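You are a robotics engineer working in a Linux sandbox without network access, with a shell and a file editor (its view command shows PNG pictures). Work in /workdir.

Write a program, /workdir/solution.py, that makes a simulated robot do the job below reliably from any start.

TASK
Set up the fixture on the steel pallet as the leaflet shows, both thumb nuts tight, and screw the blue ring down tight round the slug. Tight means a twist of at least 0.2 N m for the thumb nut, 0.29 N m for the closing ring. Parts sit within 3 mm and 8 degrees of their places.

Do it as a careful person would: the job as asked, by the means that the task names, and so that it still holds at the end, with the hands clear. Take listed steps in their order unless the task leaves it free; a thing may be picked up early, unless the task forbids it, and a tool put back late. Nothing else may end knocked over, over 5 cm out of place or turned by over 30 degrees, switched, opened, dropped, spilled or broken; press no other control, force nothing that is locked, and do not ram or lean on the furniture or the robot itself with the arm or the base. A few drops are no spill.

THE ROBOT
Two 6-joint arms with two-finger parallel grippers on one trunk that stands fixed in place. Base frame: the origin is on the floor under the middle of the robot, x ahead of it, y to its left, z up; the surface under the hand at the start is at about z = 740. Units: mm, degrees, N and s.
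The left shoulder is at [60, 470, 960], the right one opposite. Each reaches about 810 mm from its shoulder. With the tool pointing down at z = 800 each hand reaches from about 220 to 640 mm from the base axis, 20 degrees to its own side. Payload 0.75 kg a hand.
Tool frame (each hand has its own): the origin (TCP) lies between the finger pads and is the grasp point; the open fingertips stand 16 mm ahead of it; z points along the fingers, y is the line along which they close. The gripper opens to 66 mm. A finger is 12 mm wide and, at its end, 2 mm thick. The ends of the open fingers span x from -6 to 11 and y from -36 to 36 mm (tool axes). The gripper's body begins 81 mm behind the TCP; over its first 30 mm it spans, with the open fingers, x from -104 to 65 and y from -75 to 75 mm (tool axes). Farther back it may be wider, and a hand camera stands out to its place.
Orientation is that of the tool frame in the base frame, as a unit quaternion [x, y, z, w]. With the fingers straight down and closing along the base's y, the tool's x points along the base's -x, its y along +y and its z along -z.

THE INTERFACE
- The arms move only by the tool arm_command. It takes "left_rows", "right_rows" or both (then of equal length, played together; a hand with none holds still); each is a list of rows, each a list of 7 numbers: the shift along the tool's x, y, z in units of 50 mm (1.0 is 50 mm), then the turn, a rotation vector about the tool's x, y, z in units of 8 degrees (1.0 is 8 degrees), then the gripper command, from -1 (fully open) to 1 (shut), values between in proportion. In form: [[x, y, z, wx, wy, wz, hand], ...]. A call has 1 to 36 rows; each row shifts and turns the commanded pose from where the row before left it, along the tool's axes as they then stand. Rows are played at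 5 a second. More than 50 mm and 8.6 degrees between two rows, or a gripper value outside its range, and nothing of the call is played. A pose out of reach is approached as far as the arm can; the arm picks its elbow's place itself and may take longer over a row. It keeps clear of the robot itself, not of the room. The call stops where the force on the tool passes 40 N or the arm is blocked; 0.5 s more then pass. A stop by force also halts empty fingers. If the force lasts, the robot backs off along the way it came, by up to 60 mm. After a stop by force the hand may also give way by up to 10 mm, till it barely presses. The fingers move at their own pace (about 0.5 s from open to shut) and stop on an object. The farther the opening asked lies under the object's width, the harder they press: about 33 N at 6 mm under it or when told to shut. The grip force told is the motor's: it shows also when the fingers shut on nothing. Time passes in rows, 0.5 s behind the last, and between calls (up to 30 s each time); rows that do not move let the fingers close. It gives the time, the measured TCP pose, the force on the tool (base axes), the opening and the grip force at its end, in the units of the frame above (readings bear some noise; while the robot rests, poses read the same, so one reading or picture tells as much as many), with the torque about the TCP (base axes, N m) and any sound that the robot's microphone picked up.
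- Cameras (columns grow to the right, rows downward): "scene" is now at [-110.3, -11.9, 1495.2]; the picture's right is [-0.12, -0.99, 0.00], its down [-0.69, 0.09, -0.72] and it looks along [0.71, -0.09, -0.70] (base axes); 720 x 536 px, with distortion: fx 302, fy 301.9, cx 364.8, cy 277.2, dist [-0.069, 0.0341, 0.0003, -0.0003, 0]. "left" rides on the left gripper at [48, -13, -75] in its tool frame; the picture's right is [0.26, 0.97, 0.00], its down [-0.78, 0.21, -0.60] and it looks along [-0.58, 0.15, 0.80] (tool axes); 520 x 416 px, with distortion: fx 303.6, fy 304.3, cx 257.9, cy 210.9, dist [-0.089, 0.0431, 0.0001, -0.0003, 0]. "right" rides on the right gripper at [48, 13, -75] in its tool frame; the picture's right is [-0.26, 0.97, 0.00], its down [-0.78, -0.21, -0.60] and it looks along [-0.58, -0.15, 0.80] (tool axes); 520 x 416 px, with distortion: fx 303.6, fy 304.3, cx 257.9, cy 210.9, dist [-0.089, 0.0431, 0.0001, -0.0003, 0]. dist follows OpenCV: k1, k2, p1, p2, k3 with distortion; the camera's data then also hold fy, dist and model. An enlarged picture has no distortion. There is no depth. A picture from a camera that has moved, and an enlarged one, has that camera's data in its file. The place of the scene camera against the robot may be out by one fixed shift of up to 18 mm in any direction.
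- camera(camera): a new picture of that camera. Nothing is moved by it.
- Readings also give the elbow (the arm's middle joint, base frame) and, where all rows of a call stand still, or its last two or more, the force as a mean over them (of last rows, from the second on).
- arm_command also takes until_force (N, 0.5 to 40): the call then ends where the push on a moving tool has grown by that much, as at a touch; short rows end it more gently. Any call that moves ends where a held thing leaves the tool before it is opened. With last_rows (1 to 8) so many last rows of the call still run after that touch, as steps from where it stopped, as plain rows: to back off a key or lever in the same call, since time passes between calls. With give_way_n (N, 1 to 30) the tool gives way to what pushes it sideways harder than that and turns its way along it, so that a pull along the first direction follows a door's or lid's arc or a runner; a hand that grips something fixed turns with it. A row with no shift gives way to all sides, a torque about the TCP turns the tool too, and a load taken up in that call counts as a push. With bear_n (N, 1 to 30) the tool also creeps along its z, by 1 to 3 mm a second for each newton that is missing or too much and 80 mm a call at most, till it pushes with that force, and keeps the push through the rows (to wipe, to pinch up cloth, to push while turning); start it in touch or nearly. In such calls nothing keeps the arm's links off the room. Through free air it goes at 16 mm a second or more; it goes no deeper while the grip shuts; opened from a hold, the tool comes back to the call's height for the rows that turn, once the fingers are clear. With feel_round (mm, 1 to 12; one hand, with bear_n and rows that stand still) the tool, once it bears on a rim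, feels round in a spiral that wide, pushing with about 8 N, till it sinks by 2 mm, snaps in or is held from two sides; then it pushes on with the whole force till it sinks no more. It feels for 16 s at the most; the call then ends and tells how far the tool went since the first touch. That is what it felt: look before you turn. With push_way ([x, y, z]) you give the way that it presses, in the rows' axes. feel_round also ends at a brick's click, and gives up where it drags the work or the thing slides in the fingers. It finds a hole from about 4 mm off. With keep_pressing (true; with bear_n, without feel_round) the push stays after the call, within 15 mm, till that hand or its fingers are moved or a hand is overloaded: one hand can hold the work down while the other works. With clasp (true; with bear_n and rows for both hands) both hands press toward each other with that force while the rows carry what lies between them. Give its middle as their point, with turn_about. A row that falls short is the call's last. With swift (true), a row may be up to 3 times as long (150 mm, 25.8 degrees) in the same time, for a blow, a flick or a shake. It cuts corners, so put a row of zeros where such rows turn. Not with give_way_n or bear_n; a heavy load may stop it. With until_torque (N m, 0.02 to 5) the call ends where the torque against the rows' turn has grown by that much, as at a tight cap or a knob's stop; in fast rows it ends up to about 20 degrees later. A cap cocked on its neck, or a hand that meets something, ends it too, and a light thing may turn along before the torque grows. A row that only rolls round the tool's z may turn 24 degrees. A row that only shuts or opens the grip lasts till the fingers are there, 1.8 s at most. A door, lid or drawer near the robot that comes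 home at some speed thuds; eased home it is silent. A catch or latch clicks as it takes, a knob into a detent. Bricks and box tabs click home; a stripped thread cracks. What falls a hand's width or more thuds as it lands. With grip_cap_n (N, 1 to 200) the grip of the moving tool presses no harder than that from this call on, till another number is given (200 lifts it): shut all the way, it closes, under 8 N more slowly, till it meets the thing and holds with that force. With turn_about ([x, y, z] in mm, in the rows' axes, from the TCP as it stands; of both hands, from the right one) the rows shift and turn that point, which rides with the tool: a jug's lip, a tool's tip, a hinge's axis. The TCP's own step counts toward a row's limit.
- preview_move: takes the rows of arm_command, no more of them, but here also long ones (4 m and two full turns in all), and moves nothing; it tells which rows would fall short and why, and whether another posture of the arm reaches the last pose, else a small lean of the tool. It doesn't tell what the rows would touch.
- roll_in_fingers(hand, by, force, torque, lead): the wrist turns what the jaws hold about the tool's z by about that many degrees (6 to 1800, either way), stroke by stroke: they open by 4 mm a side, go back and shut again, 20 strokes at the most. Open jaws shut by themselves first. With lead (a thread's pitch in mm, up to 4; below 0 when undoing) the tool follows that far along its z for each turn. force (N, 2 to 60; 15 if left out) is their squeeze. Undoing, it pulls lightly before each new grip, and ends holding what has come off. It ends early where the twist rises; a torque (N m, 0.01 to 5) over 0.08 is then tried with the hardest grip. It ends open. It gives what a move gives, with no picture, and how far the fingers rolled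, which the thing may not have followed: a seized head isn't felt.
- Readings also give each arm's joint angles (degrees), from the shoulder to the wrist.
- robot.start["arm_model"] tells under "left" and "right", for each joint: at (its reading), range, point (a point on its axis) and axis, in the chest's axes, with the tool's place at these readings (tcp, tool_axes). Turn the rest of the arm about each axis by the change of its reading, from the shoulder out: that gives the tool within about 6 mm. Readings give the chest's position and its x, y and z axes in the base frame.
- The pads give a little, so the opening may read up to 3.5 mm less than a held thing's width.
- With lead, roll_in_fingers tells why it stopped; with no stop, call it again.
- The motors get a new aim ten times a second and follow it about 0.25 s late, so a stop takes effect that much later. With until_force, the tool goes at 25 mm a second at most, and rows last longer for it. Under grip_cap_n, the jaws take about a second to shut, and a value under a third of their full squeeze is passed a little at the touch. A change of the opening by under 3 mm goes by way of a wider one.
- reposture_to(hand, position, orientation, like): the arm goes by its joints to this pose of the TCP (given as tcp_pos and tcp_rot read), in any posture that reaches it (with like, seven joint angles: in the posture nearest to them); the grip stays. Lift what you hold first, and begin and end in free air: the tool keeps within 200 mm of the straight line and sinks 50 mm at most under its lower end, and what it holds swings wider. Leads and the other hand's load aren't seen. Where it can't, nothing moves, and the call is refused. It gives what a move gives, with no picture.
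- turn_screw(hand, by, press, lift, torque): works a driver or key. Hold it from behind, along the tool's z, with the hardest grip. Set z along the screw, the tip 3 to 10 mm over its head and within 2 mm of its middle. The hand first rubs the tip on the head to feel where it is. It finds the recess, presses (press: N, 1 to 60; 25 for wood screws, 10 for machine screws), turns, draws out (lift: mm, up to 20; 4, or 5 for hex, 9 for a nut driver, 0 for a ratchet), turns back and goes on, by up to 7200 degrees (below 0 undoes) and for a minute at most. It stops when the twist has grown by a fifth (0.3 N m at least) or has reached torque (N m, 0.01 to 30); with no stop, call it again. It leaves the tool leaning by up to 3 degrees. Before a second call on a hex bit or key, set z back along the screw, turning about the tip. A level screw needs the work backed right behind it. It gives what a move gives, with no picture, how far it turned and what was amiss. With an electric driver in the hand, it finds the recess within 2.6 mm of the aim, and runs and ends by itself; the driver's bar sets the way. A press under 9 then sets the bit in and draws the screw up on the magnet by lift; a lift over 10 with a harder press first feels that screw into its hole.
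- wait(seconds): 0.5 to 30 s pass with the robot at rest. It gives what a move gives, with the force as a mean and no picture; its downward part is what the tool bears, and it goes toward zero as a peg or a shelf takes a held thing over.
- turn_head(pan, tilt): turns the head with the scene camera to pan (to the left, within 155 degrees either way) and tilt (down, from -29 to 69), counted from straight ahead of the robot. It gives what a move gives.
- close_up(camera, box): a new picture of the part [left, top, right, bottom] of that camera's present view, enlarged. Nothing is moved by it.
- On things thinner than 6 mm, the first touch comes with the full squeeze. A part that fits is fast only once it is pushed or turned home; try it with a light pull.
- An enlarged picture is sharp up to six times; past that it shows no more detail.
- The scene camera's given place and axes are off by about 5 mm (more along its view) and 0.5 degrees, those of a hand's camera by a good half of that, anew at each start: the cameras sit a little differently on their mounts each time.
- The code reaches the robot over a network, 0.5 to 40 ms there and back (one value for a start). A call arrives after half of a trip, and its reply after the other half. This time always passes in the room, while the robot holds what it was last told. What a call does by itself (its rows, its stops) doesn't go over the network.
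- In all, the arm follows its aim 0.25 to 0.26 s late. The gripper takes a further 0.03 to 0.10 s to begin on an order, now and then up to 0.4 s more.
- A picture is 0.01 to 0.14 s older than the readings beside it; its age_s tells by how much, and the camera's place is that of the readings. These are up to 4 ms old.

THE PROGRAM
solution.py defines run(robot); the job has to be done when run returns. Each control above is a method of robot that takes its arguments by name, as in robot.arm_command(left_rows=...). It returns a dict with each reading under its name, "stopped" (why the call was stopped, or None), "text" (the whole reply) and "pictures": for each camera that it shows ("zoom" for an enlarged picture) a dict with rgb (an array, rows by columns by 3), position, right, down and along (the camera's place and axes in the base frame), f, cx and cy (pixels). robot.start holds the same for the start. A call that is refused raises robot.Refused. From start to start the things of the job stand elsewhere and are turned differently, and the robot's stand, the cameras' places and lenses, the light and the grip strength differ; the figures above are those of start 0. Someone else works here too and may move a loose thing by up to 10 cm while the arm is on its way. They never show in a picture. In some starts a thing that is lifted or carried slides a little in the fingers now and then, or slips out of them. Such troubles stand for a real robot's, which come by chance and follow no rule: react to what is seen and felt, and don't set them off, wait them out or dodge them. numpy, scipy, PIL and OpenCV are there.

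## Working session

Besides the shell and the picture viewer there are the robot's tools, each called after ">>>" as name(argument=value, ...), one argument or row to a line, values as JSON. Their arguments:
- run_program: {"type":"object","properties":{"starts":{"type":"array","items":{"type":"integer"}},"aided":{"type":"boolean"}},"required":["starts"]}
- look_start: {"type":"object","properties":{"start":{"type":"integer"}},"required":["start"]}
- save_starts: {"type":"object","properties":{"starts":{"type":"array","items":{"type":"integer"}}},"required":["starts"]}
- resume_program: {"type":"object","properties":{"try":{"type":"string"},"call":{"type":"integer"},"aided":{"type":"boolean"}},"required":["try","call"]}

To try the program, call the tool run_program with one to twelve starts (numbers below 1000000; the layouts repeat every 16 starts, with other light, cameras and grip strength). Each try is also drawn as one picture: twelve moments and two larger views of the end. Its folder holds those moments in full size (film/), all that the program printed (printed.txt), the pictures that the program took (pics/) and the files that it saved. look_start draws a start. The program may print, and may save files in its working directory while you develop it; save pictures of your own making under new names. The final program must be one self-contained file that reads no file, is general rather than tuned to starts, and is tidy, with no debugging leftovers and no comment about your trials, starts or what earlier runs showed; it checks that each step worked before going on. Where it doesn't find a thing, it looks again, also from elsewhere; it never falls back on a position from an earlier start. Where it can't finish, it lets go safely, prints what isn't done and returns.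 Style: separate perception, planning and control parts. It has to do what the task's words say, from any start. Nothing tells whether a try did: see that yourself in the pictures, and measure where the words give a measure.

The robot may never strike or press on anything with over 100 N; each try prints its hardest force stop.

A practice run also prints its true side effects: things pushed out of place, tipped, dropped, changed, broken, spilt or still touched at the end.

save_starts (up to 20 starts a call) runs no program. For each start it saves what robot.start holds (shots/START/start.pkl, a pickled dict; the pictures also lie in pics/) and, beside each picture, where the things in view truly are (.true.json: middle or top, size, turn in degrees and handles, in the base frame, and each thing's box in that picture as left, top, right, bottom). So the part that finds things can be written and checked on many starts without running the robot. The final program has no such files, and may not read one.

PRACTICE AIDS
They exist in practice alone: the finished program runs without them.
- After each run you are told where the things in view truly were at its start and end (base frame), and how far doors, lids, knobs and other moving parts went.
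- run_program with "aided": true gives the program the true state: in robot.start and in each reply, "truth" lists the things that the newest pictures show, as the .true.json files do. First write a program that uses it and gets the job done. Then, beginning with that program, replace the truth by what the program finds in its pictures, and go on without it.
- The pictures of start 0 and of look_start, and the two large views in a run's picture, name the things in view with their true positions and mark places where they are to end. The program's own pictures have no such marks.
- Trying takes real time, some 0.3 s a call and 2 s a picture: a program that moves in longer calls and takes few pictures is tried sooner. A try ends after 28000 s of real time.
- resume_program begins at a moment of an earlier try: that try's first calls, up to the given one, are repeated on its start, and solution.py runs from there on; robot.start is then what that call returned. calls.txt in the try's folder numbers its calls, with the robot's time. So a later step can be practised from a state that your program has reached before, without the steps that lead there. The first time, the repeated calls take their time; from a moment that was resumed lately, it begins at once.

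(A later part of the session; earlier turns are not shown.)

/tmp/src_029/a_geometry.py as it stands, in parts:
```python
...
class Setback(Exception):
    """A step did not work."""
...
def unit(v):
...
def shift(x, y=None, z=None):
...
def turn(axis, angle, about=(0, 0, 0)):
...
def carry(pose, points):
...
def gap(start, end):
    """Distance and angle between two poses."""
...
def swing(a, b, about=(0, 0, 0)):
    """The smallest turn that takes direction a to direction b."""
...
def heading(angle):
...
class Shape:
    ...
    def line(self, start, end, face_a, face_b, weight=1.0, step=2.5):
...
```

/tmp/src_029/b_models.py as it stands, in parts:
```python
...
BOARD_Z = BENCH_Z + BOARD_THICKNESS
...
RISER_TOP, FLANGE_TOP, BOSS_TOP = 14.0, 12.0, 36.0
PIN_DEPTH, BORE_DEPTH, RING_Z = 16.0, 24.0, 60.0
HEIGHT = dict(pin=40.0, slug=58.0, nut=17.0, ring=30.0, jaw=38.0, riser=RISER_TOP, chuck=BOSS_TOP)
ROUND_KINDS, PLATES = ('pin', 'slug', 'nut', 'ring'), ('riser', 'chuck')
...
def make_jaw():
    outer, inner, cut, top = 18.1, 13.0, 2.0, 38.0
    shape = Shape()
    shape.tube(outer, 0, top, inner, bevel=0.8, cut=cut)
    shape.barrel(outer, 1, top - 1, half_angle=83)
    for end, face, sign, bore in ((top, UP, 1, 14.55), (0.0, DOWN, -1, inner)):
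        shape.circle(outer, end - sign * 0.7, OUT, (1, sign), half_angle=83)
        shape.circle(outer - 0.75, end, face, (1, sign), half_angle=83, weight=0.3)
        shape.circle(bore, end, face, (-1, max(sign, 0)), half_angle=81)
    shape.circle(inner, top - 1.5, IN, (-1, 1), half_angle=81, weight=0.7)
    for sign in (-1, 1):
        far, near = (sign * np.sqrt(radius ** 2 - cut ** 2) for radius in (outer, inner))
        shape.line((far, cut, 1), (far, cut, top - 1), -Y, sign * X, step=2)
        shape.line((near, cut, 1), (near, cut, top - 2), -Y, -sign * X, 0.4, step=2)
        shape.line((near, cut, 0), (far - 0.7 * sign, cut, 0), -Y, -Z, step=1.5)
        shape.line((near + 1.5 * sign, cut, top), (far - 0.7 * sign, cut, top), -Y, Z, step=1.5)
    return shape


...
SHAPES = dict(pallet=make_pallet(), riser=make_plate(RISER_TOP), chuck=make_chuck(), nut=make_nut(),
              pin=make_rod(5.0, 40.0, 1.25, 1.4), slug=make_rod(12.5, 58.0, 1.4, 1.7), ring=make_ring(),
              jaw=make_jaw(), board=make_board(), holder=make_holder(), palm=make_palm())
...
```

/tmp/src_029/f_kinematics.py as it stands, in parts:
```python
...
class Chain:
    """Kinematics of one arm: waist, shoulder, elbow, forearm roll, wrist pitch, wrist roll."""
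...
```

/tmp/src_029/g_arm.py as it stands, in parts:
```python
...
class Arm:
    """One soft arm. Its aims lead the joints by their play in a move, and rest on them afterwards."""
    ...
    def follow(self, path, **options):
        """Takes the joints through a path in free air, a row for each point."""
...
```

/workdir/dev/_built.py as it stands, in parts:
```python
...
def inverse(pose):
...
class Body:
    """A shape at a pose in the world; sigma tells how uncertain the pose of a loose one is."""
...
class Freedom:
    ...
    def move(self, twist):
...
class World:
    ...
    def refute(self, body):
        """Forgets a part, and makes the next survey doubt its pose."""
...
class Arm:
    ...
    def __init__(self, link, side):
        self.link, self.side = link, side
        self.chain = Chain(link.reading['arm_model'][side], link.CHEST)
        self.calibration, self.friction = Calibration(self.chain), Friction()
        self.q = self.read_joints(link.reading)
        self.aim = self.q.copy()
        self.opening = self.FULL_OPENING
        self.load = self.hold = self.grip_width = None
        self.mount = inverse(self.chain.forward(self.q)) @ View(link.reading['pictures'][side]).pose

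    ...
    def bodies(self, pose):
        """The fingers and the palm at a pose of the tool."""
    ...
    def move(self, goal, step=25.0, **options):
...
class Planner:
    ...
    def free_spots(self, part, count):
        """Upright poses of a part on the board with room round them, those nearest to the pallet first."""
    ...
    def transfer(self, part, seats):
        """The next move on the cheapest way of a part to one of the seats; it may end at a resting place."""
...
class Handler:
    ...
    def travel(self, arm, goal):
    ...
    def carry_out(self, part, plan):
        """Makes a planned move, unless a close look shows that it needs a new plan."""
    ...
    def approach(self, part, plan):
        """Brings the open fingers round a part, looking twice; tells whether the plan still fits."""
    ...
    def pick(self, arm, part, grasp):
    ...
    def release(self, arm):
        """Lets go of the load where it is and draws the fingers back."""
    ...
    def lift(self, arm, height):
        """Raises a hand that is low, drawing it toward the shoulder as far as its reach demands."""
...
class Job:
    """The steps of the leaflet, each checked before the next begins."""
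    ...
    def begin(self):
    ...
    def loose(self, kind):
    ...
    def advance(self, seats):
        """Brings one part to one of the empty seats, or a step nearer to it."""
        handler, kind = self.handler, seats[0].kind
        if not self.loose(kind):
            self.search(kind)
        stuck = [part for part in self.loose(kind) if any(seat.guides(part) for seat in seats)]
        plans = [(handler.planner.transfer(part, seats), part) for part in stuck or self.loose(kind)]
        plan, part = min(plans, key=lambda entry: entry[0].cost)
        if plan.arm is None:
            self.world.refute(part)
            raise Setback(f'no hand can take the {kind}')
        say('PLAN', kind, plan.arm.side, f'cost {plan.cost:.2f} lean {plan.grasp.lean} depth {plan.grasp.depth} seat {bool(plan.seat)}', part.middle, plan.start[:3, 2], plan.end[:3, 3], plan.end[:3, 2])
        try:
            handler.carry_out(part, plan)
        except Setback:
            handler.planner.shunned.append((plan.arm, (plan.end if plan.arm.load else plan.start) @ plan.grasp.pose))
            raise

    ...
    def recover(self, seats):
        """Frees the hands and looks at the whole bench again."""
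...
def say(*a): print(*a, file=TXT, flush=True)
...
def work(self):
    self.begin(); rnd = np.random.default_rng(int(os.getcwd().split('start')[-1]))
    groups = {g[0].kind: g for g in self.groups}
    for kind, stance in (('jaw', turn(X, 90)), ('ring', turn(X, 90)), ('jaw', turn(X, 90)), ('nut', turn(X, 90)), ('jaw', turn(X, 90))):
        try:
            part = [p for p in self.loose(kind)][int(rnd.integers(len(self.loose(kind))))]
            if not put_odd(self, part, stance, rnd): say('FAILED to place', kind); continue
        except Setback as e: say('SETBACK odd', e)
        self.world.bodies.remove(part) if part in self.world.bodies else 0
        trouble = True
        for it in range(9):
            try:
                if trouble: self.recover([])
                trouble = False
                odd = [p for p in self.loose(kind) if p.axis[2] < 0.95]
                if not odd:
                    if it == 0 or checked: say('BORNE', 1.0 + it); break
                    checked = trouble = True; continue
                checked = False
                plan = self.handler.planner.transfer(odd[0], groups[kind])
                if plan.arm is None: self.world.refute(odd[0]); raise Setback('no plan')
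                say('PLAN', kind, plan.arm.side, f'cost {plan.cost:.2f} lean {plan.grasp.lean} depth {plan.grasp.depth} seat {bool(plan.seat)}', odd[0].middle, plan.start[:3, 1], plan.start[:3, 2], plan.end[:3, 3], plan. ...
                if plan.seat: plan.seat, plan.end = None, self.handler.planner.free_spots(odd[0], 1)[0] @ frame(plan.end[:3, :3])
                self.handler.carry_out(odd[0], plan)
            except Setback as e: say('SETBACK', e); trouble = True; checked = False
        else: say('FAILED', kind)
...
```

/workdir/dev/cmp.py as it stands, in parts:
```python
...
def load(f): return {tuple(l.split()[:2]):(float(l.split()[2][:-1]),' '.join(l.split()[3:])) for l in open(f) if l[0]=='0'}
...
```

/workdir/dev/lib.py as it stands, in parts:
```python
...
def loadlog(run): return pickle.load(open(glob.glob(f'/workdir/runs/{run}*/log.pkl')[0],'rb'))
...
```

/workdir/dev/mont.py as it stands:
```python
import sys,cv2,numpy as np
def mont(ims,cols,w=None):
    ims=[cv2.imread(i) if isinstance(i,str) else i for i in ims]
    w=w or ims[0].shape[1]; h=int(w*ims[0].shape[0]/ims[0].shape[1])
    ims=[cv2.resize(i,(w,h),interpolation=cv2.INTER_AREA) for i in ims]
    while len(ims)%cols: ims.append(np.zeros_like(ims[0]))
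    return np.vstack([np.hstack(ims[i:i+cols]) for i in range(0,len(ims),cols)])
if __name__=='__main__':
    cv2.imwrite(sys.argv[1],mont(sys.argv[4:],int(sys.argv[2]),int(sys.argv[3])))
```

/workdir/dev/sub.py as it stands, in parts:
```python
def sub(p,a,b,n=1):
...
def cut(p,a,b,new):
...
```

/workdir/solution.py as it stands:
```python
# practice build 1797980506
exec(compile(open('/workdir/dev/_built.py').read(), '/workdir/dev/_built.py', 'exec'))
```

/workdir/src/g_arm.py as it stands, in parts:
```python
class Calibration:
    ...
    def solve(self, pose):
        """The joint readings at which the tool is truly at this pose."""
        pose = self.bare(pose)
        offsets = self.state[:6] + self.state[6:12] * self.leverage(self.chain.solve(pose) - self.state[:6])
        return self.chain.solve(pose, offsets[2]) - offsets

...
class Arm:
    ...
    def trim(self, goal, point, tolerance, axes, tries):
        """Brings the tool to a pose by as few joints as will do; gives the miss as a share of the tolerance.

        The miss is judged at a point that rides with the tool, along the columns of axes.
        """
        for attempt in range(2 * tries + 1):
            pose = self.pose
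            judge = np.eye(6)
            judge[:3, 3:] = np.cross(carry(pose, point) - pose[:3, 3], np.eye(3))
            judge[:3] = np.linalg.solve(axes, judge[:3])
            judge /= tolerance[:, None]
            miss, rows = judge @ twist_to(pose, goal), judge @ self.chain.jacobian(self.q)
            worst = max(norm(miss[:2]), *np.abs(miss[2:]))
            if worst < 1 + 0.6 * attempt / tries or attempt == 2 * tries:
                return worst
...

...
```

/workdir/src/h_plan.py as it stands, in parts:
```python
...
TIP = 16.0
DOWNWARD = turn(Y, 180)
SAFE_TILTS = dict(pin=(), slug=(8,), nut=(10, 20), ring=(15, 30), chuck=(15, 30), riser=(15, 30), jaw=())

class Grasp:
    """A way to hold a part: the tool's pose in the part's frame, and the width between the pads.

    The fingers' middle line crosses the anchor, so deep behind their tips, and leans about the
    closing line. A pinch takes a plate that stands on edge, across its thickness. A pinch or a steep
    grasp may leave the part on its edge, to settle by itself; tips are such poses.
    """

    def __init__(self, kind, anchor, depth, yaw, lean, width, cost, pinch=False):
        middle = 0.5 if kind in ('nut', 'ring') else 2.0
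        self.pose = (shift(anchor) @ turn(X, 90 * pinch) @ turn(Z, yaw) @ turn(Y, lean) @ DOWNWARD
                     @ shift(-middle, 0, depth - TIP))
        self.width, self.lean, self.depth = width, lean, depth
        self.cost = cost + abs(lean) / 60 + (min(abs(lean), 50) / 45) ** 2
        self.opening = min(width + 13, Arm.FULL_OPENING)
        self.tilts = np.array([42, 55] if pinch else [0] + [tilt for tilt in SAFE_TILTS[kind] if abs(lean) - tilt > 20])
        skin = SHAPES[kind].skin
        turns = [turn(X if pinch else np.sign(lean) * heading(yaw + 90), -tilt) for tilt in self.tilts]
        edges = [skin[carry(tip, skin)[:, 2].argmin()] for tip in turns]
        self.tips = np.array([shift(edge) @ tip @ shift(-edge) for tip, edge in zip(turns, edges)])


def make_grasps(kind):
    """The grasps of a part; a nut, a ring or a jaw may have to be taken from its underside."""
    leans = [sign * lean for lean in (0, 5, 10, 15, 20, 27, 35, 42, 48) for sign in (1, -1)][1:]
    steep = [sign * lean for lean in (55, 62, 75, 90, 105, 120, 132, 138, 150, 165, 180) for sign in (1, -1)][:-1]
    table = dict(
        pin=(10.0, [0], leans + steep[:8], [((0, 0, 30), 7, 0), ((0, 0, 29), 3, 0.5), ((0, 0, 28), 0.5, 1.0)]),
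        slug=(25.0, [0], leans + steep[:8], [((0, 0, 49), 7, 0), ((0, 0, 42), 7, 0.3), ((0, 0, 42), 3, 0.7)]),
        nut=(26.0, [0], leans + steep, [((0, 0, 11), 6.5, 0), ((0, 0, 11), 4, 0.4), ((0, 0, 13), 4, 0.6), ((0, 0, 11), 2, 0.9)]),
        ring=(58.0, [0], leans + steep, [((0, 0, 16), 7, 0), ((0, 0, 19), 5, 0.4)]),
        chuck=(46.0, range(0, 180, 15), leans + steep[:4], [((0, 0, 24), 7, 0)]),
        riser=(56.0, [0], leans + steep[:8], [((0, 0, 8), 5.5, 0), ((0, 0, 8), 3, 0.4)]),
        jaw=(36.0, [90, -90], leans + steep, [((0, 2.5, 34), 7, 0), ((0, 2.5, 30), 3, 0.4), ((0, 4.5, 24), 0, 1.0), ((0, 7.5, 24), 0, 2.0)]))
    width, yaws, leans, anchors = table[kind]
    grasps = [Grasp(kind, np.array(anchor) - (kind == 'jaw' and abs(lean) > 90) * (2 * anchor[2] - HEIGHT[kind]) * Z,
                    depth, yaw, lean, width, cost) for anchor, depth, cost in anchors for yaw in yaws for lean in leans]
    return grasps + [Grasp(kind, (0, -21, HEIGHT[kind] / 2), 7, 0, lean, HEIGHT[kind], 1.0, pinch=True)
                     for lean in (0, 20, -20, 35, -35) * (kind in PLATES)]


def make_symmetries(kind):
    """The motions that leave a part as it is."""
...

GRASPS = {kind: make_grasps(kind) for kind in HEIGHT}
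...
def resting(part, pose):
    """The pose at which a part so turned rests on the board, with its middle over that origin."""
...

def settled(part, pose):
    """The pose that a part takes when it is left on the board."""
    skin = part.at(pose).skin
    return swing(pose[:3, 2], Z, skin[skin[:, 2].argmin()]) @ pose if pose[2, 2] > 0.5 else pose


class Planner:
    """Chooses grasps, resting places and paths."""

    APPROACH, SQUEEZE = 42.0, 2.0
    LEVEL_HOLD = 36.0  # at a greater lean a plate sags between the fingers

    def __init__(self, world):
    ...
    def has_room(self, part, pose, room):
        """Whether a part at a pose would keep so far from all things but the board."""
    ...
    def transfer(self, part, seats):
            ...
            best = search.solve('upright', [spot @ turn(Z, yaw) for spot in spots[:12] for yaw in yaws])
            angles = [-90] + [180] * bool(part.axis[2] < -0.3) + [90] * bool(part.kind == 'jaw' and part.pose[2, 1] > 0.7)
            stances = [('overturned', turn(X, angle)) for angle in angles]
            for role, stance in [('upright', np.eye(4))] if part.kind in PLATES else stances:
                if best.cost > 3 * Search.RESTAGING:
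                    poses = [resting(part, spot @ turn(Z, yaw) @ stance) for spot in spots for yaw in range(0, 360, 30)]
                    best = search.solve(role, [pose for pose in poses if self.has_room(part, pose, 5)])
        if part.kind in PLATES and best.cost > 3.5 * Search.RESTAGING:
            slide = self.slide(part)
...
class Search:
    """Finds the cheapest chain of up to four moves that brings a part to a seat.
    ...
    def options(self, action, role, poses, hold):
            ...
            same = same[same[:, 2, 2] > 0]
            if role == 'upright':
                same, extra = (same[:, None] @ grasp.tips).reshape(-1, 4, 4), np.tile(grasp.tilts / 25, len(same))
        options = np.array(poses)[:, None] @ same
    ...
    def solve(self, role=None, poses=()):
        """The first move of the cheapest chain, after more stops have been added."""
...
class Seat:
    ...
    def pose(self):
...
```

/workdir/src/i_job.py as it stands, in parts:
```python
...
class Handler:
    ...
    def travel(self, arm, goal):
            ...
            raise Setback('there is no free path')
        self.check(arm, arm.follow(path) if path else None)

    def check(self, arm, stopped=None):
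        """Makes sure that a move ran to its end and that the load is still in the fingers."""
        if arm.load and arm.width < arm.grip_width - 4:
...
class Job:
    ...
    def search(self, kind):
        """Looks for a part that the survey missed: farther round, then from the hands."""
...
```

```bash
cd /workdir; sed -n 50,75p runs/031_start92/log.txt | cut -c1-260; grep -n "force" runs/031_start92/log.txt | cut -c1-260; grep -n -B6 -A3 "out of reach" runs/031_start83/log.txt | cut -c1-240 | head -30; sed -n 1,14p runs/031_start89/log.txt | cut -c1-200; cat src/f_kinematics.py
```

```text
ODD ring right -42 True
   look18 c179 t327 r d [-0.1  1.6 -1.8 -0.1  0.3  0.2] q0.76 ring0.90 0.7s
   look19 c182 t330 r d [ 0.2 -0.1  0.1  0.  -0.   0. ] q0.76 ring0.93 0.3s
   look20 c189 t342 r d [ 1.4  0.4  2.   0.1 -0.3  0. ] q0.81 ring0.90 hold [-0.3  0.1 -0.  -0.2 -0.2  0.5] 0.8s
SURVEY9 c202 14s pallet0.89 holder0.95 slug0.74 nut0.79 nut0.79 pin0.67 jaw0.73 pin0.74 riser0.93 chuck0.86 ring0.72 jaw0.79 missing []
PLAN ring right cost 3.57 lean -42 depth 7 seat True [ 350.93 -186.15  787.26] [ 0.1   0.99 -0.13] [ 0.99 -0.1  -0.02] [401.85 -45.58 818.  ] [ 0. -0.  1.]
   look21 c206 t376 r d [-0.4 -0.2 -1.  -0.2  0.2  0. ] q0.72 ring0.85 1.0s
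   look22 c210 t380 r d [ 0.1  0.1 -0.1  0.  -0.   0. ] q0.74 ring0.89 0.6s
   look23 c217 t396 r d [-0.8 -0.7 -0.4 -0.5 -0.1  0.3] q0.79 ring0.92 hold [ 0.1  0.1 -0.2 -0.3 -0.1  0.5] 1.1s
   CALL 220 arm_command {} | t: 406.1 / right hand out of reach, approached as far as the arm can: row 2 (row 2: joint 2 at its end (1 is at the shoulder); short by 22.0 mm and 2.0 degrees) / right joints allow a turn about the tool's z of: [340.0, 0.0] / stop
   CALL 221 arm_command {} | t: 407.1 / right hand out of reach, approached as far as the arm can: row 1 (row 1: joint 2 at its end (1 is at the shoulder); short by 12.0 mm and 1.0 degrees) / right joints allow a turn about the tool's z of: [340.0, -10.0] / st
   CALL 222 arm_command {} | t: 408.1 / right hand out of reach, approached as far as the arm can: row 1 (row 1: joint 2 at its end (1 is at the shoulder); short by 12.0 mm and 1.0 degrees) / right joints allow a turn about the tool's z of: [330.0, -10.0] / st
SURVEY10 c235 2s pallet0.89 holder0.95 slug0.74 nut0.79 nut0.79 pin0.67 jaw0.73 pin0.74 riser0.93 chuck0.86 ring0.72 jaw0.79 missing []
BORNE 3.0
ODD jaw right 42 True
   look24 c238 t436 r d [ 1.9  0.2  1.7  0.2 -0.5  0. ] q0.75 nut0.78 jaw0.73 0.4s
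   look25 c241 t440 r d [-0.2 -0.  -0.2  0.   0.   0. ] q0.77 nut0.78 jaw0.83 0.2s
SETBACK odd the fingers did not close on the jaw as they should
SURVEY11 c252 13s pallet0.89 holder0.95 slug0.74 nut0.79 pin0.67 pin0.74 riser0.93 chuck0.86 jaw0.79 ring0.66 jaw0.79 nut0.53![-8  5  4]t61/0 missing []
PLAN jaw right cost 13.63 lean 90 depth 0 seat False [ 297.85 -148.55  767.43] [ 0.02 -0.04  1.  ] [-0.97 -0.25  0.01] [ 458.19 -271.51  756.  ] [ 0.71 -0.7  -0.  ]
   look26 c256 t472 r d [-1.7 -1.9 -1.8 -0.3  0.5 -0.4] q0.71 pin0.70 jaw0.73 1.3s
   look27 c260 t480 r d [ 0.  -0.2 -0.2 -0.   0.  -0.1] q0.78 pin0.83 jaw0.71 0.4s
PLAN jaw right cost 13.86 lean -90 depth 0 seat False [ 298.92 -148.32  765.4 ] [ 0.02 -0.02  1.  ] [ 0.97  0.25 -0.01] [ 458.19 -271.51  756.  ] [ 0.71 -0.7  -0.  ]
   look28 c265 t493 r d [ 0.1  0.1  0.2  0.  -0.   0. ] q0.71 pin0.70 jaw0.74 0.9s
PLAN jaw right cost 14.18 lean 90 depth 0 seat False [ 298.81 -148.89  765.5 ] [ 0.03 -0.06  1.  ] [-0.97 -0.25  0.02] [ 458.19 -271.51  756.  ] [ 0.71 -0.7  -0.  ]
   look29 c270 t507 r d [ 0.1  0.1 -0.   0.  -0.  -0. ] q0.74 pin0.71 jaw0.76 0.7s
59:   CALL 220 arm_command {} | t: 406.1 / right hand out of reach, approached as far as the arm can: row 2 (row 2: joint 2 at its end (1 is at the shoulder); short by 22.0 mm and 2.0 degrees) / right joints allow a turn about the tool's z of: [340.0, 0.0] / s
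60:   CALL 221 arm_command {} | t: 407.1 / right hand out of reach, approached as far as the arm can: row 1 (row 1: joint 2 at its end (1 is at the shoulder); short by 12.0 mm and 1.0 degrees) / right joints allow a turn about the tool's z of: [340.0, -10.0] /
61:   CALL 222 arm_command {} | t: 408.1 / right hand out of reach, approached as far as the arm can: row 1 (row 1: joint 2 at its end (1 is at the shoulder); short by 12.0 mm and 1.0 degrees) / right joints allow a turn about the tool's z of: [330.0, -10.0] /
109-PLAN nut left cost 3.98 lean 48 depth 6.5 seat True [ 313.68 -173.4   771.06] [ 0.99  0.12 -0.05] [-0.12  0.99  0.02] [404.74 112.18 806.  ] [-0.  0.  1.]
110-   look49 c433 t809 l d [-0.4  1.7 -0.7  0.8  0.  -0.2] q0.66 nut0.69 1.1s
111-   look50 c437 t816 l d [-0.2  0.1 -0.4  0.   0.   0. ] q0.74 nut0.74 1.0s
112-PLAN nut left cost 3.73 lean 48 depth 6.5 seat True [ 313.23 -171.06  772.25] [ 0.99  0.11 -0.04] [-0.1   0.99  0.02] [404.75 112.16 806.  ] [-0.  0.  1.]
113-   look51 c442 t824 l d [-0.1  0.4  0.1 -0.2 -0.2  0.1] q0.73 nut0.81 0.8s
114-   look52 c446 t827 l d [-0.  0.  0.  0.  0. -0.] q0.76 nut0.85 0.8s
115:SETBACK the arm was stopped: a pose was out of reach
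116-   look53 c455 t842 l d [-1.9  0.5 -1.5 -0.1 -0.  -0.2] q0.86 nut0.88 hold [-1.3  0.1  0.2 -0.1  0.  -0.3] 1.0s
117-SURVEY17 c468 7s pallet0.91 holder0.95 nut0.79 riser0.94 slug0.71 chuck0.88 jaw0.86 pin0.75 ring0.73 jaw0.72![-9  0  1]t94/90 nut0.73 pin0.84 missing []
118-SURVEY18 c474 0s pallet0.91 holder0.95 nut0.79 riser0.94 slug0.71 chuck0.88 jaw0.86 pin0.75 ring0.73 jaw0.72![-9  0  1]t94/90 nut0.73 pin0.84 missing []
SURVEY1 c18 9s pallet0.88 holder0.96 riser0.92 chuck0.85 ring0.77 slug0.78 jaw0.85 jaw0.79 nut0.78 nut0.74 pin0.76 pin0.73 missing []
ODD jaw right 42 True
   look1 c21 t30 r d [-1.3 -1.2  1.6  0.2 -0.1 -0.6] q0.31 jaw0.08 1.1s
SETBACK odd the jaw is not where it was
SURVEY2 c29 1s pallet0.88 holder0.96 riser0.92 chuck0.85 ring0.77 slug0.78 jaw0.85 nut0.78 nut0.74 pin0.76 pin0.73 jaw0.79 missing []
BORNE 1.0
ODD ring right -42 True
   look2 c32 t46 r d [-14.3  -1.4   7.8   2.2   2.1  -1.6] q0.57 ring0.44 1.3s
SETBACK odd the ring is not where it was
SURVEY3 c40 5s pallet0.88 holder0.96 riser0.92 chuck0.85 slug0.78 jaw0.85 nut0.78 nut0.74 pin0.76 pin0.73 jaw0.79 ring0.77 missing []
BORNE 1.0
ODD jaw right 0 False
   look3 c43 t65 r d [ 3.3  5.3 -1.7  0.9  1.3 -0.4] q0.82 jaw0.83 0.8s
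   look4 c46 t69 r d [-0.2  0.2 -0.3 -0.   0.   0. ] q0.85 jaw0.89 0.2s


# =====================================================================================
# CONTROL
# =====================================================================================

class Chain:
    """Kinematics of one arm: waist, shoulder, elbow, forearm roll, wrist pitch, wrist roll."""

    def __init__(self, model, chest):
        points = np.array(model['point']) + chest
        self.shoulder, elbow, wrist = points[1], points[3], points[5]
        self.lengths = norm(elbow - self.shoulder), norm(wrist - elbow), norm(model['tcp'] + chest - wrist)
        hand = np.sign(model['axis'][0][2])
        crook = angle_between(elbow - self.shoulder, wrist - elbow) - model['at'][3]
        self.signs = np.array([hand, 1, 1, hand, 1, hand])
        self.zeros = np.array([0, -crook, crook, 0, 0, 0])

    def from_reading(self, angles):
        return np.delete(angles, 2) * self.signs + self.zeros

    def links(self, q):
        upper, fore, hand = self.lengths
        steps = ((self.shoulder, Z), (0 * Z, Y), (upper * Z, Y), (fore * Z, Z), (0 * Z, Y), (0 * Z, Z))
        poses = [np.eye(4)]
        for (offset, axis), angle in zip(steps, q):
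            poses.append(poses[-1] @ shift(offset) @ turn(axis, angle))
        return poses[1:] + [poses[-1] @ shift(hand * Z)]

    def forward(self, q):
        return self.links(q)[-1]

    def jacobian(self, q, back=0.0):
        """The twist for a degree of each joint, at a point so far behind the TCP."""
        links = self.links(q)
        axes = np.array([link[:3, k] for link, k in zip(links, (2, 1, 1, 2, 1, 2))])
        levers = carry(links[-1], -back * Z) - np.array([link[:3, 3] for link in links[:6]])
        return np.radians(np.hstack([np.cross(axes, levers), axes]).T)

    def wrist(self, poses):
        return poses[..., :3, 3] - self.lengths[2] * poses[..., :3, 2] - self.shoulder

    @staticmethod
    def least_bend(wrist):
        """The elbow stays clear of its stretch, and bends more for a low wrist, as the shoulder nears its stop."""
        droop = np.degrees(np.arccos(wrist[..., 2] / np.linalg.norm(wrist, axis=-1)))
        return np.maximum(15.0, 1.7 * (droop - 75))

    def slack(self, poses):
        """How much farther the wrist could go from the shoulder."""
        wrist = self.wrist(poses)
        return sum(self.lengths[:2]) * np.cos(np.radians(self.least_bend(wrist) / 2)) - np.linalg.norm(wrist, axis=-1)

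    @staticmethod
    def burden(q):
        """The load on the shoulder when the hand holds a plate, as a share of what it can lift."""
        _, lift, bend, twist, pitch, _ = np.radians(np.moveaxis(q, -1, 0))
        outward = np.sin(lift + bend) * np.cos(pitch) + np.cos(lift + bend) * np.sin(pitch) * np.cos(twist)
        return 0.612 * np.sin(lift) + 0.387 * np.sin(lift + bend) + 0.134 * outward

    def solve(self, poses, elbow_offset=0.0):
        """Joint angles of poses; one out of reach is approached as far as the arm can."""
        (upper, fore, _), wrist = self.lengths, self.wrist(poses)
        x, y, z = np.moveaxis(wrist, -1, 0)
        cosine = (x * x + y * y + z * z - upper ** 2 - fore ** 2) / (2 * upper * fore)
        bend = np.maximum(np.arccos(np.clip(cosine, -1, 1)), np.radians(self.least_bend(wrist) + elbow_offset))
        lift = np.arctan2(np.hypot(x, y), z) - np.arctan2(fore * np.sin(bend), upper + fore * np.cos(bend))
        waist, slope = np.arctan2(y, x), lift + bend
        row_x, row_y, row_z = np.moveaxis(poses[..., :3, :3], (-2, -1), (0, 1))
        out, side = np.cos(waist) * row_x + np.sin(waist) * row_y, np.cos(waist) * row_y - np.sin(waist) * row_x
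        below, ahead = np.cos(slope) * out - np.sin(slope) * row_z, np.sin(slope) * out + np.cos(slope) * row_z
        return np.degrees(np.stack([waist, lift, bend, np.arctan2(side[2], below[2]), np.arccos(np.clip(ahead[2], -1, 1)),
                                    np.arctan2(ahead[1], -ahead[0])], -1))
```

```bash
cd /workdir; python3 dev/t40.py 031_start92 215 226 ring | cut -c1-330; python3 - <<'E'
import pickle
L=pickle.load(open('/workdir/runs/031_start92/log.pkl','rb'))
for i in (218,219,220,221,222):
    n,kw,r=L[i][:3]
    print(i,n,{k:(len(v) if isinstance(v,list) else v) for k,v in kw.items()},r.get('right_joint angles'),r.get('stopped'))
E
```

```text
218 t403.4 r 30 sum [ 3.1 -2.2  4.1] pos [287.0, -69.7, 800.0] F [-4.9, -7.0, 0.1] w 56.9 {} 
219 t405.1 r 6 sum [ 77.6 -17.7 -61.5] pos [341.2, 8.5, 811.3] F [-4.4, -5.3, -1.5] w 56.5 {} 
220 t406.1 r 4 sum [49.9  3.1 59.3] pos [353.6, 28.5, 808.6] F [-0.6, -0.6, -0.5] w 56.5 {} stopped in row 3 (right hand): the force on the tool passed its limit at 47 N (the readings are from after the stop); the commanded pose is now the measured one
221 t407.1 r 3 sum [23.5 -1.6 30.9] pos [357.8, 35.6, 808.2] F [3.8, 5.6, 1.3] w 56.5 {} stopped in row 2 (right hand): the force on the tool passed its limit at 44 N (the readings are from after the stop); the commanded pose is now the measured one
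222 t408.1 r 3 sum [16.6 -0.9 32.9] pos [360.4, 39.6, 808.1] F [3.0, 2.8, 2.0] w 56.5 {} stopped in row 2 (right hand): the force on the tool passed its limit at 43 N (the readings are from after the stop); the commanded pose is now the measured one
223 t413.8 r 26 sum [-120.4   44.7   83.9] pos [281.9, -78.6, 782.7] F [4.5, 4.6, 3.4] w 56.1 {} 
224 t414.5 r 1 sum [-2.2 -0.6 -8.9] pos [281.2, -79.6, 782.9] F [5.8, 6.9, 3.5] w 56.1 {} 
225 t415.4 r 1 sum [0. 0. 0.] pos [280.9, -80.4, 781.2] F [2.5, 3.8, -1.2] w 65.9 {} 
226 t417.7 r 9 sum [-12.6   2.4 -19.2] pos [287.8, -78.6, 805.2] F [3.9, 5.8, -0.2] w 65.9 {} 
truth 215 [284.0, -75.0, 790.0] 2 None None
truth 216 [284.0, -75.0, 790.0] 2 None None
truth 217 [284.0, -75.0, 790.0] 2 None None
truth 218 [282.0, -72.0, 786.0] 1 None None
truth 219 [339.0, 11.0, 799.0] 6 None None
truth 220 [353.0, 32.0, 798.0] 5 None None
truth 221 [357.0, 39.0, 798.0] 5 None None
truth 222 [359.0, 43.0, 798.0] 5 None None
truth 223 [277.0, -81.0, 775.0] 5 None None
truth 224 [277.0, -82.0, 775.0] 5 None None
truth 225 [276.0, -83.0, 773.0] 0 None None
truth 226 [276.0, -83.0, 773.0] 0 None NoneTraceback (most recent call last):
  File "<stdin>", line 4, in <module>
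KeyError: 218
```

```bash
cd /workdir; cat dev/t40.py; grep -n "" runs/031_start92/calls.txt | sed -n 212,224p | cut -c1-200; python3 - <<'E'
import pickle
L=pickle.load(open('/workdir/runs/031_start92/log.pkl','rb'))
print(L.keys())
E
```

```text
from lib import *
run,a,b=sys.argv[1],int(sys.argv[2]),int(sys.argv[3])
calls=open(glob.glob(f'/workdir/runs/{run}*/calls.txt')[0]).read().split('\n')
L=loadlog(run); rec=L['rec']; T=L['truth']
k=0
nums=[int(l.split()[0].rstrip(':.')) for l in calls if l.strip() and l.split()[0].rstrip(':.').isdigit() and 'close_up' not in l]
for n,(name,kw,r) in zip(nums,rec):
    if a<=n<=b:
        side='left' if 'left_rows' in kw else 'right'
        rows=np.array(kw.get(side+'_rows',[[0]*7]))
        print(n,f"t{r['t']:.1f}",side[0],len(rows),'sum',(rows[:,:3].sum(0)*50).round(1),'pos',r[side+'_tcp_pos'],'F',r[side+'_contact_force'],'w',r[side+'_gripper_width'],{k:v for k,v in kw.items() if 'rows' not in k},r['stopped'] or '')
for n,t in T:
    if a<=n<=b and len(sys.argv)>4 and sys.argv[4] in t['name']: print('truth',n,t['centre'],t['tilt'],t.get('turn'),t.get('turned'))
212:212 383.2 s arm_command
213:213 391.9 s arm_command
214:214 395.6 s arm_command
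215:215 395.6 s close_up
216:216 395.6 s close_up
217:217 395.7 s close_up
218:218 403.4 s arm_command
219:219 405.1 s arm_command
220:220 406.1 s arm_command
221:221 407.1 s arm_command
222:222 408.1 s arm_command
223:223 413.8 s arm_command
224:224 414.5 s arm_command
dict_keys(['rec', 'truth', 'moves'])
```

```bash
cd /workdir/dev; python3 - <<'E'
from lib import *
def show(run,a,b):
    calls=open(glob.glob(f'/workdir/runs/{run}*/calls.txt')[0]).read().split('\n')
    L=loadlog(run); rec=L['rec']
    nums=[int(l.split()[0].rstrip(':.')) for l in calls if l.strip() and l.split()[0].rstrip(':.').isdigit() and 'close_up' not in l]
    for n,(name,kw,r) in zip(nums,rec):
        if a<=n<=b:
            side='left' if 'left_rows' in kw else 'right'
            rows=np.array(kw.get(side+'_rows',[[0]*7]))
            print(n,len(rows),r[side+'_joint angles'],r[side+'_tcp_pos'],(rows[:,3:6].sum(0)*8).round(),r['text'][:300].replace('\n',' / ') if 'reach' in r['text'] else '')
show('031_start92',212,224); show('031_start83',446,452)
print(pickle.load(open('/workdir/shots/0/start.pkl','rb'))['arm_model']['right']['range'])
E
```

```text
212 1 [32.4, 56.5, 0.0, 64.3, 23.1, 105.9, 39.7] [359.5, -190.0, 798.2] [0. 0. 0.] 
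213 36 [55.0, 63.8, 0.0, 32.5, 11.4, 125.7, -156.7] [297.8, -74.3, 860.7] [   9.   16. -214.] 
214 16 [56.3, 66.7, 0.0, 37.7, 9.7, 117.4, -169.8] [288.7, -72.8, 803.1] [ -1.   1. -12.] 
218 30 [56.1, 66.0, 0.0, 39.3, 11.2, 115.2, -170.7] [287.0, -69.7, 800.0] [ 2.  1. -1.] 
219 6 [55.1, 65.8, 0.0, 29.3, 12.5, 97.6, -172.2] [341.2, 8.5, 811.3] [ 5. 28. -3.] 
220 4 [55.2, 67.3, 0.0, 26.3, 12.5, 92.8, -167.9] [353.6, 28.5, 808.6] [1. 8. 2.] t: 406.1 / left_tcp_pos: [328.9, 470.3, 1029.5] / left_tcp_rot: [0.0, 1.0, -0.011, 0.004] / left_contact_force: [-0.3, 0.0, 0.2] / left_torque: [-0.01, 0.01, -0.01] / left_gripper_width: 46.0 / left_gripper_force: 0.1 / left_joint angles: [-0.9, -17.0, 0.0, 113.7, 1.2, 82.9, -1.2] / left_elbow: [30.2, 470.7, 1264.3
221 3 [55.2, 67.9, 0.0, 25.0, 12.6, 91.4, -164.9] [357.8, 35.6, 808.2] [ 1.  4. -1.] t: 407.1 / left_tcp_pos: [328.9, 470.2, 1029.5] / left_tcp_rot: [0.0, 1.0, -0.011, 0.003] / left_contact_force: [0.4, -0.1, -1.1] / left_torque: [0.01, 0.01, 0.03] / left_gripper_width: 46.0 / left_gripper_force: 0.0 / left_joint angles: [-0.9, -17.0, 0.0, 113.7, 1.2, 82.9, -1.2] / left_elbow: [30.2, 470.7, 1264.3]
222 3 [55.2, 68.5, 0.0, 23.7, 12.6, 90.9, -162.7] [360.4, 39.6, 808.1] [ 1.  2. -2.] t: 408.1 / left_tcp_pos: [328.9, 470.3, 1029.5] / left_tcp_rot: [0.0, 1.0, -0.011, 0.003] / left_contact_force: [0.5, -0.5, 0.1] / left_torque: [0.01, -0.02, 0.02] / left_gripper_width: 46.0 / left_gripper_force: 0.0 / left_joint angles: [-0.9, -17.0, 0.0, 113.7, 1.2, 82.9, -1.2] / left_elbow: [30.2, 470.7, 1264.3]
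223 26 [56.0, 66.7, 0.0, 42.3, 11.0, 113.6, -170.8] [281.9, -78.6, 782.7] [-11. -39.  -5.] 
224 1 [56.0, 66.7, 0.0, 42.5, 11.0, 113.9, -170.8] [281.2, -79.6, 782.9] [0. 1. 0.] 
447 3 [64.6, 59.2, 0.0, 56.8, 33.7, 28.5, -42.4] [305.0, -167.8, 783.0] [-1. -1.  0.] 
448 3 [64.6, 59.6, 0.0, 56.6, 32.8, 28.7, -41.4] [305.1, -166.1, 778.7] [-0.  0.  0.] 
449 1 [64.6, 59.6, 0.0, 56.6, 33.3, 28.4, -42.1] [305.5, -167.0, 779.7] [0. 0. 0.] 
450 32 [42.9, 64.1, 0.0, 30.7, 12.7, 125.4, 14.0] [377.4, 126.2, 864.2] [ -0.  76. -64.] t: 836.5 / left_tcp_pos: [377.4, 126.2, 864.2] / left_tcp_rot: [0.26, 0.897, 0.069, -0.35] / left_contact_force: [1.7, -1.0, 0.2] / left_torque: [-0.04, -0.02, -0.01] / left_gripper_width: 24.4 / left_gripper_force: 33.2 / left_joint angles: [42.9, 64.1, 0.0, 30.7, 12.7, 125.4, 14.0] / left_elbow: [279.1, 268.3, 10
451 10 [42.9, 61.2, 0.0, 34.2, 12.8, 125.8, 14.6] [372.1, 131.5, 877.6] [ 0. -0. -0.] t: 837.8 / left_tcp_pos: [372.1, 131.5, 877.6] / left_tcp_rot: [0.256, 0.895, 0.075, -0.358] / left_contact_force: [9.6, -9.1, -0.9] / left_torque: [0.07, 0.11, -0.03] / left_gripper_width: 24.4 / left_gripper_force: 33.2 / left_joint angles: [42.9, 61.2, 0.0, 34.2, 12.8, 125.8, 14.6] / left_elbow: [275.9, 274.1, 1
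452 14 [22.3, 50.2, 0.0, 72.5, 35.5, 84.7, 38.7] [432.0, 192.9, 797.7] [ 40.  -6. -46.] 
[[-175.0, 175.0], [-104.0, 70.0], [0.0, 0.0], [2.0, 178.0], [-175.0, 175.0], [-105.0, 126.0], [-175.0, 175.0]]
```

```bash
cd /workdir/dev; python3 - <<'E'
from sub import *
p='src/h_plan.py'
cut(p,"class Grasp:","def make_symmetries",'''class Grasp:
    """A way to hold a part: the tool's pose in the part's frame, and the width between the pads.

    The fingers' middle line crosses the anchor, so deep behind their tips, and leans about the
    closing line. A pinch takes a lying part by its end faces, from the side of y that its sign tells.
    The part may be left tipped, to settle by itself into the stance named; tips are such poses.
    """

    def __init__(self, kind, anchor, depth, yaw, lean, width, cost, pinch=0):
        middle = 0.5 if kind in ('nut', 'ring') else 2.0
        self.pose = (shift(anchor) @ turn(X, -90 * pinch) @ turn(Z, yaw) @ turn(Y, lean) @ DOWNWARD
                     @ shift(-middle, 0, depth - TIP))
        self.width, self.lean, self.depth = width, lean, depth
        self.cost = cost + abs(lean) / 60 + (min(abs(lean), 50) / 45) ** 2
        self.opening = min(width + 13, Arm.FULL_OPENING)
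        if pinch and kind == 'jaw':
            self.stance, self.tilts = 'on its back', np.array([0, 45, -45, 85, -85, 95, -95])
            self.tips = np.array([shift(JAW_RADIUS * np.radians(tilt) * X) @ turn(Z, tilt) for tilt in self.tilts])
        else:
            safe = [tilt for tilt in SAFE_TILTS[kind] if abs(lean) - tilt > 20]
            self.stance, self.tilts = 'upright', np.array([42, 55] if pinch else [0] + safe)
            skin = SHAPES[kind].skin
            turns = [turn(X if pinch else np.sign(lean) * heading(yaw + 90), -tilt) for tilt in self.tilts]
            edges = [skin[carry(tip, skin)[:, 2].argmin()] for tip in turns]
            self.tips = np.array([shift(edge) @ tip @ shift(-edge) for tip, edge in zip(turns, edges)])


def make_grasps(kind):
    """The grasps of a part; a nut, a ring or a jaw may have to be taken from its underside."""
    leans = [sign * lean for lean in (0, 5, 10, 15, 20, 27, 35, 42, 48) for sign in (1, -1)][1:]
    steep = [sign * lean for lean in (55, 62, 75, 90, 105, 120, 132, 138, 150, 165, 180) for sign in (1, -1)][:-1]
    table = dict(
        pin=(10.0, [0], leans + steep[:8], [((0, 0, 30), 7, 0), ((0, 0, 29), 3, 0.5), ((0, 0, 28), 0.5, 1.0)]),
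        slug=(25.0, [0], leans + steep[:8], [((0, 0, 49), 7, 0), ((0, 0, 42), 7, 0.3), ((0, 0, 42), 3, 0.7)]),
        nut=(26.0, [0], leans + steep, [((0, 0, 11), 6.5, 0), ((0, 0, 11), 4, 0.4), ((0, 0, 13), 4, 0.6), ((0, 0, 11), 2, 0.9)]),
        ring=(58.0, [0], leans + steep, [((0, 0, 16), 7, 0), ((0, 0, 19), 5, 0.4)]),
        chuck=(46.0, range(0, 180, 15), leans + steep[:4], [((0, 0, 24), 7, 0)]),
        riser=(56.0, [0], leans + steep[:8], [((0, 0, 8), 5.5, 0), ((0, 0, 8), 3, 0.4)]),
        jaw=(36.0, [90, -90], leans + steep, [((0, 2.5, 34), 7, 0), ((0, 2.5, 30), 3, 0.4)]))
    width, yaws, leans, anchors = table[kind]
    grasps = [Grasp(kind, np.array(anchor) - (kind == 'jaw' and abs(lean) > 90) * (2 * anchor[2] - HEIGHT[kind]) * Z,
                    depth, yaw, lean, width, cost) for anchor, depth, cost in anchors for yaw in yaws for lean in leans]
    return grasps + make_pinches(kind)


def make_pinches(kind):
    """The grasps for a plate that stands on edge, and for a jaw whose round back is in the way."""
    length = HEIGHT[kind]
    if kind == 'jaw':
        return [Grasp(kind, (0, 15, length / 2), 6, yaw, lean, length, 1.0, pinch=1)
                for yaw in (0, 180) for lean in (0, 20, -20, 35, -35, 42, -42, 48, -48, 65, -65, 85, -85)]
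    return [Grasp(kind, (0, -21, length / 2), 7, 0, lean, length, 1.0, pinch=-1)
            for lean in (0, 20, -20, 35, -35) * (kind in PLATES)]


''')
cut(p,"def settled(","class Planner",'''def settled(part, pose):
    """The pose that a part takes when it is left on the board."""
    skin, back, axis = part.at(pose).skin, pose[:3, 1], pose[:3, 2]
    if axis[2] > 0.5:
        return swing(axis, Z, skin[skin[:, 2].argmin()]) @ pose
    if part.kind == 'jaw' and axis[2] > -0.5 and back[2] < 0.4:
        way = JAW_RADIUS * np.arccos(-back[2]) * unit(back * (1, 1, 0))
        return shift(way) @ swing(back, -Z, pose[:3, 3]) @ pose
    return pose


''')
sub(p,"""            angles = [-90] + [180] * bool(part.axis[2] < -0.3) + [90] * bool(part.kind == 'jaw' and part.pose[2, 1] > 0.7)
            stances = [('overturned', turn(X, angle)) for angle in angles]
            for role, stance in [('upright', np.eye(4))] if part.kind in PLATES else stances:
                if best.cost > 3 * Search.RESTAGING:
                    poses = [resting(part, spot @ turn(Z, yaw) @ stance) for spot in spots for yaw in range(0, 360, 30)]
                    best = search.solve(role, [pose for pose in poses if self.has_room(part, pose, 5)])
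""","""            stances = [('upright', 0)] if part.kind in PLATES else [('on its back', -90)]
            stances += [('on its head', 180)] * bool(part.axis[2] < -0.3 and part.kind not in PLATES)
            stances += [('on its face', 90)] * bool(part.kind == 'jaw' and part.pose[2, 1] > 0.7)
            for role, tilt in stances:
                if best.cost > 3 * Search.RESTAGING:
                    poses = [resting(part, spot @ turn(Z, yaw) @ turn(X, tilt)) for spot in spots for yaw in range(0, 360, 30)]
                    best = search.solve(role, [pose for pose in poses if self.has_room(part, pose, 5)])
""")
sub(p,"""            if role == 'upright':
                same, extra = (same[:, None] @ grasp.tips).reshape(-1, 4, 4), np.tile(grasp.tilts / 25, len(same))""","""            if role == grasp.stance:
                same, extra = (same[:, None] @ grasp.tips).reshape(-1, 4, 4), np.tile(np.abs(grasp.tilts) / 25, len(same))""")
sub('src/b_models.py',"PIN_DEPTH, BORE_DEPTH, RING_Z = 16.0, 24.0, 60.0","PIN_DEPTH, BORE_DEPTH, RING_Z, JAW_RADIUS = 16.0, 24.0, 60.0, 18.1")
sub('src/b_models.py',"outer, inner, cut, top = 18.1, 13.0, 2.0, 38.0","outer, inner, cut, top = JAW_RADIUS, 13.0, 2.0, HEIGHT['jaw']")
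p='src/g_arm.py'
sub(p,"        return self.chain.solve(pose, offsets[2]) - offsets","        return np.clip(self.chain.solve(pose, offsets[2]) - offsets, -Chain.LIMITS, Chain.LIMITS)")
sub(p,"            if worst < 1 + 0.6 * attempt / tries or attempt == 2 * tries:","            if worst < 1 + 0.6 * attempt / tries or attempt == 2 * tries or gap(pose, goal)[0] > 30:")
sub('src/f_kinematics.py','''wrist pitch, wrist roll."""
''','''wrist pitch, wrist roll."""

    LIMITS = np.array([173, 180, 180, 173, 124.5, 173])
''')
sub('src/i_job.py',"""        self.check(arm, arm.follow(path) if path else None)
""","""        self.check(arm, arm.follow(path) if path else None)
        if gap(arm.pose, goal)[0] > 40:
            raise Setback('the hand does not get where it should')
""")
E
grep -n "^def unit" -A4 ../src/a_geometry.py; grep -n "^def swing" -A8 ../src/a_geometry.py; python3 - <<'E'
from lib import *
g=[g for g in GRASPS['jaw'] if g.stance!='upright'][7]; part=Body('jaw',np.eye(4))
back=resting(part,turn(X,-90))
print(back.round(1))
for t,tip in zip(g.tilts,g.tips):
    p=back@tip; print(t,p[:3,3],p[:3,1],part.at(p).skin[:,2].min()-BOARD_Z,gap(settled(part,p),back))
E
python3 t43.py
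```

```text
27:def unit(v):
28-    v = np.asarray(v, float)
29-    return v / np.maximum(np.linalg.norm(v, axis=-1, keepdims=True), 1e-12)
30-
31-
87:def swing(a, b, about=(0, 0, 0)):
88-    """The smallest turn that takes direction a to direction b."""
89-    axis = np.cross(a, b)
90-    if norm(axis) < 1e-9:
91-        axis = np.cross(a, X if abs(unit(a)[0]) < 0.9 else Y)
92-    return turn(axis, angle_between(a, b), about)
93-
94-
95-def bearing(v):
[[  1.    0.    0.    0. ]
 [  0.    0.    1.  -19. ]
 [  0.   -1.    0.  776.1]
 [  0.    0.    0.    1. ]]
0 [  0.  -19.  776.1] [ 0.  0. -1.] -1.1368683772161603e-13 (0.0, np.float64(0.0))
45 [ 14.22 -19.   776.1 ] [-0.71  0.   -0.71] -1.1368683772161603e-13 (0.0, np.float64(3.797415708226633e-15))
-45 [-14.22 -19.   776.1 ] [ 0.71  0.   -0.71] -1.1368683772161603e-13 (0.0, np.float64(3.797415708226633e-15))
85 [ 26.85 -19.   776.1 ] [-1.    0.   -0.09] -0.10543552095600717 (0.0, np.float64(4.758527726413715e-15))
-85 [-26.85 -19.   776.1 ] [ 1.    0.   -0.09] -0.10543552095600717 (0.0, np.float64(4.758527726413715e-15))
95 [ 30.01 -19.   776.1 ] [-1.   -0.    0.09] 0.24318745003461117 (0.0, np.float64(5.193021760409118e-15))
-95 [-30.01 -19.   776.1 ] [ 1.   -0.    0.09] 0.24318745003461117 (0.0, np.float64(5.193021760409118e-15))
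down (468, -146) 19:l35d6z-0r5.4 19:l35d6z-0r5.4 21:l0d6z0r6.9 19:l35d6z-0r5.4
down (350, -150) 21:l0d6z-0r6.9 21:l0d6z-0r6.9 18:l35d6z-0r5.4 21:l0d6z0r6.9
down (560, -100) 20:l35d6z-0r0.4 19:l35d6z-0r5.4 23:l-20d6z-0r5.3 19:l35d6z-0r5.4
down (400, 200) 19:l-42d6z-0r4.7 19:l-48d6z-0r4.7 22:l0d6z0r6.9 20:l48d6z-0r5.5
up (468, -146) 13:l-90d7z-0r8.5 9:l42d7z1r2.2 13:l-75d7z-0r7.6 13:l-75d7z-0r7.6
up (350, -150) 13:l-75d7z-0r7.6 13:l-75d7z-0r7.6 13:l-75d7z-0r7.6 8:l-48d7z1r4.9
up (560, -100) 14:l105d7z-0r7.6 14:l-75d7z-0r7.6 10:l-48d3z1r1.9 14:l-105d7z-0r7.3
up (400, 200) 10:l-48d3z1r3.9 14:l90d7z0r2.3 14:l-90d3z0r3.8 13:l-75d7z0r7.6
up12 (468, -146) 13:l-90d7z-0r3.6 13:l-90d7z-0r3.5 13:l90d7z-0r3.5 13:l-90d7z-0r3.6
up12 (350, -150) 13:l-90d7z-0r3.5 10:l48d3z1r2.3 13:l90d7z-0r3.5 8:l-48d3z1r5.3
up12 (560, -100) 18:l132d3z-0r2.1 NONE 13:l-75d7z-0r2.6 14:l-105d7z-0r2.4
up12 (400, 200) 9:l-42d7z1r2.5 14:l90d7z0r3.5 14:l105d7z-0r2.6 13:l-90d7z0r3.5
inv (468, -146) 22:l-165d7z-1r19.1 17:l132d7z-0r4.8 18:l138d3z0r23.9 22:l-165d7z-1r25.0
inv (350, -150) 17:l-138d7z0r1.5 17:l138d3z0r5.7 23:l-165d7z-1r25.0 16:l-132d7z-0r8.0
inv (560, -100) 23:l-150d7z-1r25.0 23:l-150d3z-1r3.5 17:l138d3z0r9.5 24:l150d7z-1r9.7
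inv (400, 200) 17:l-132d7z-0r8.8 23:l-165d7z-1r12.6 17:l-138d7z-0r1.8 23:l-165d7z-1r25.0
```

```bash
cd /workdir/dev; cat > e15.py <<'E'

# put a jaw hollow-down with the robot, then let the normal planner bring it upright
TIME_CAP = 1300
class Fake:
    def __init__(s, pose): s.pose, s.hover = pose, 18
def put_odd(job, part, stance, rnd):
    H = job.handler; P = H.planner
    for it in range(4):
        spots = P.free_spots(part, 20); rnd.shuffle(spots)
        poses = [shift(9 * Z) @ resting(part, spot @ turn(Z, yaw) @ stance) for spot in spots[:3] for yaw in range(int(rnd.uniform(0, 30)), 360, 30)]
        search = Search(P, part, [Fake(p) for p in poses if P.has_room(part, p, 5)]); plan = search.solve()
        if plan.arm is None:
            plan = search.solve('upright', [spot @ turn(Z, yaw) for spot in spots[:10] for yaw in range(0, 360, 45)])
        if plan.arm is None: continue
        last = plan.seat is not None; plan.seat = None
        say('ODD', part.kind, plan.arm.side, plan.grasp.lean, last)
        if not last: H.carry_out(part, plan); continue
        arm = plan.arm
        if not H.approach(part, plan): H.lift(arm, 45); continue
        H.pick(arm, part, plan.grasp); H.travel(arm, shift(15 * Z) @ plan.end @ inverse(arm.hold)); arm.move(plan.end @ inverse(arm.hold), 8); H.release(arm)
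        return True
def work(self):
    self.begin(); rnd = np.random.default_rng(int(os.getcwd().split('start')[-1])); P = self.handler.planner
    for kind, stance in (('jaw', turn(X, 90)),) * 4:
        try:
            parts = [p for p in self.loose(kind) if p.axis[2] > 0.95]
            if not parts: break
            part = parts[int(rnd.integers(len(parts)))]
            if not put_odd(self, part, stance, rnd): say('FAILED to place', kind); continue
        except Setback as e: say('SETBACK odd', e)
        self.world.bodies.remove(part) if part in self.world.bodies else 0
        trouble = True; checked = False
        for it in range(12):
            try:
                if trouble: self.recover([])
                trouble = False
                odd = [p for p in self.loose(kind) if p.axis[2] < 0.95]
                if not odd:
                    if it == 0 or checked: say('BORNE', 1.0 + it); break
                    checked = trouble = True; continue
                checked = False
                spot = P.free_spots(odd[0], 1)[0]
                plan = P.transfer(odd[0], [Fake(spot @ turn(Z, yaw)) for yaw in (0, 180)])
                if plan.arm is None: self.world.refute(odd[0]); raise Setback('no plan')
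                say('PLAN', kind, plan.arm.side, f'cost {plan.cost:.2f} lean {plan.grasp.lean} depth {plan.grasp.depth} seat {bool(plan.seat)}', odd[0].middle, plan.start[:3, 1], plan.start[:3, 2], plan.end[:3, 3], plan.end[:3, 1])
                plan.seat = None
                self.handler.carry_out(odd[0], plan)
            except Setback as e: say('SETBACK', e); trouble = True; checked = False
        else: say('FAILED', kind)
Job.work = work
E
cd ..; python3 dev/build.py e15
```

```text
(no output)
```

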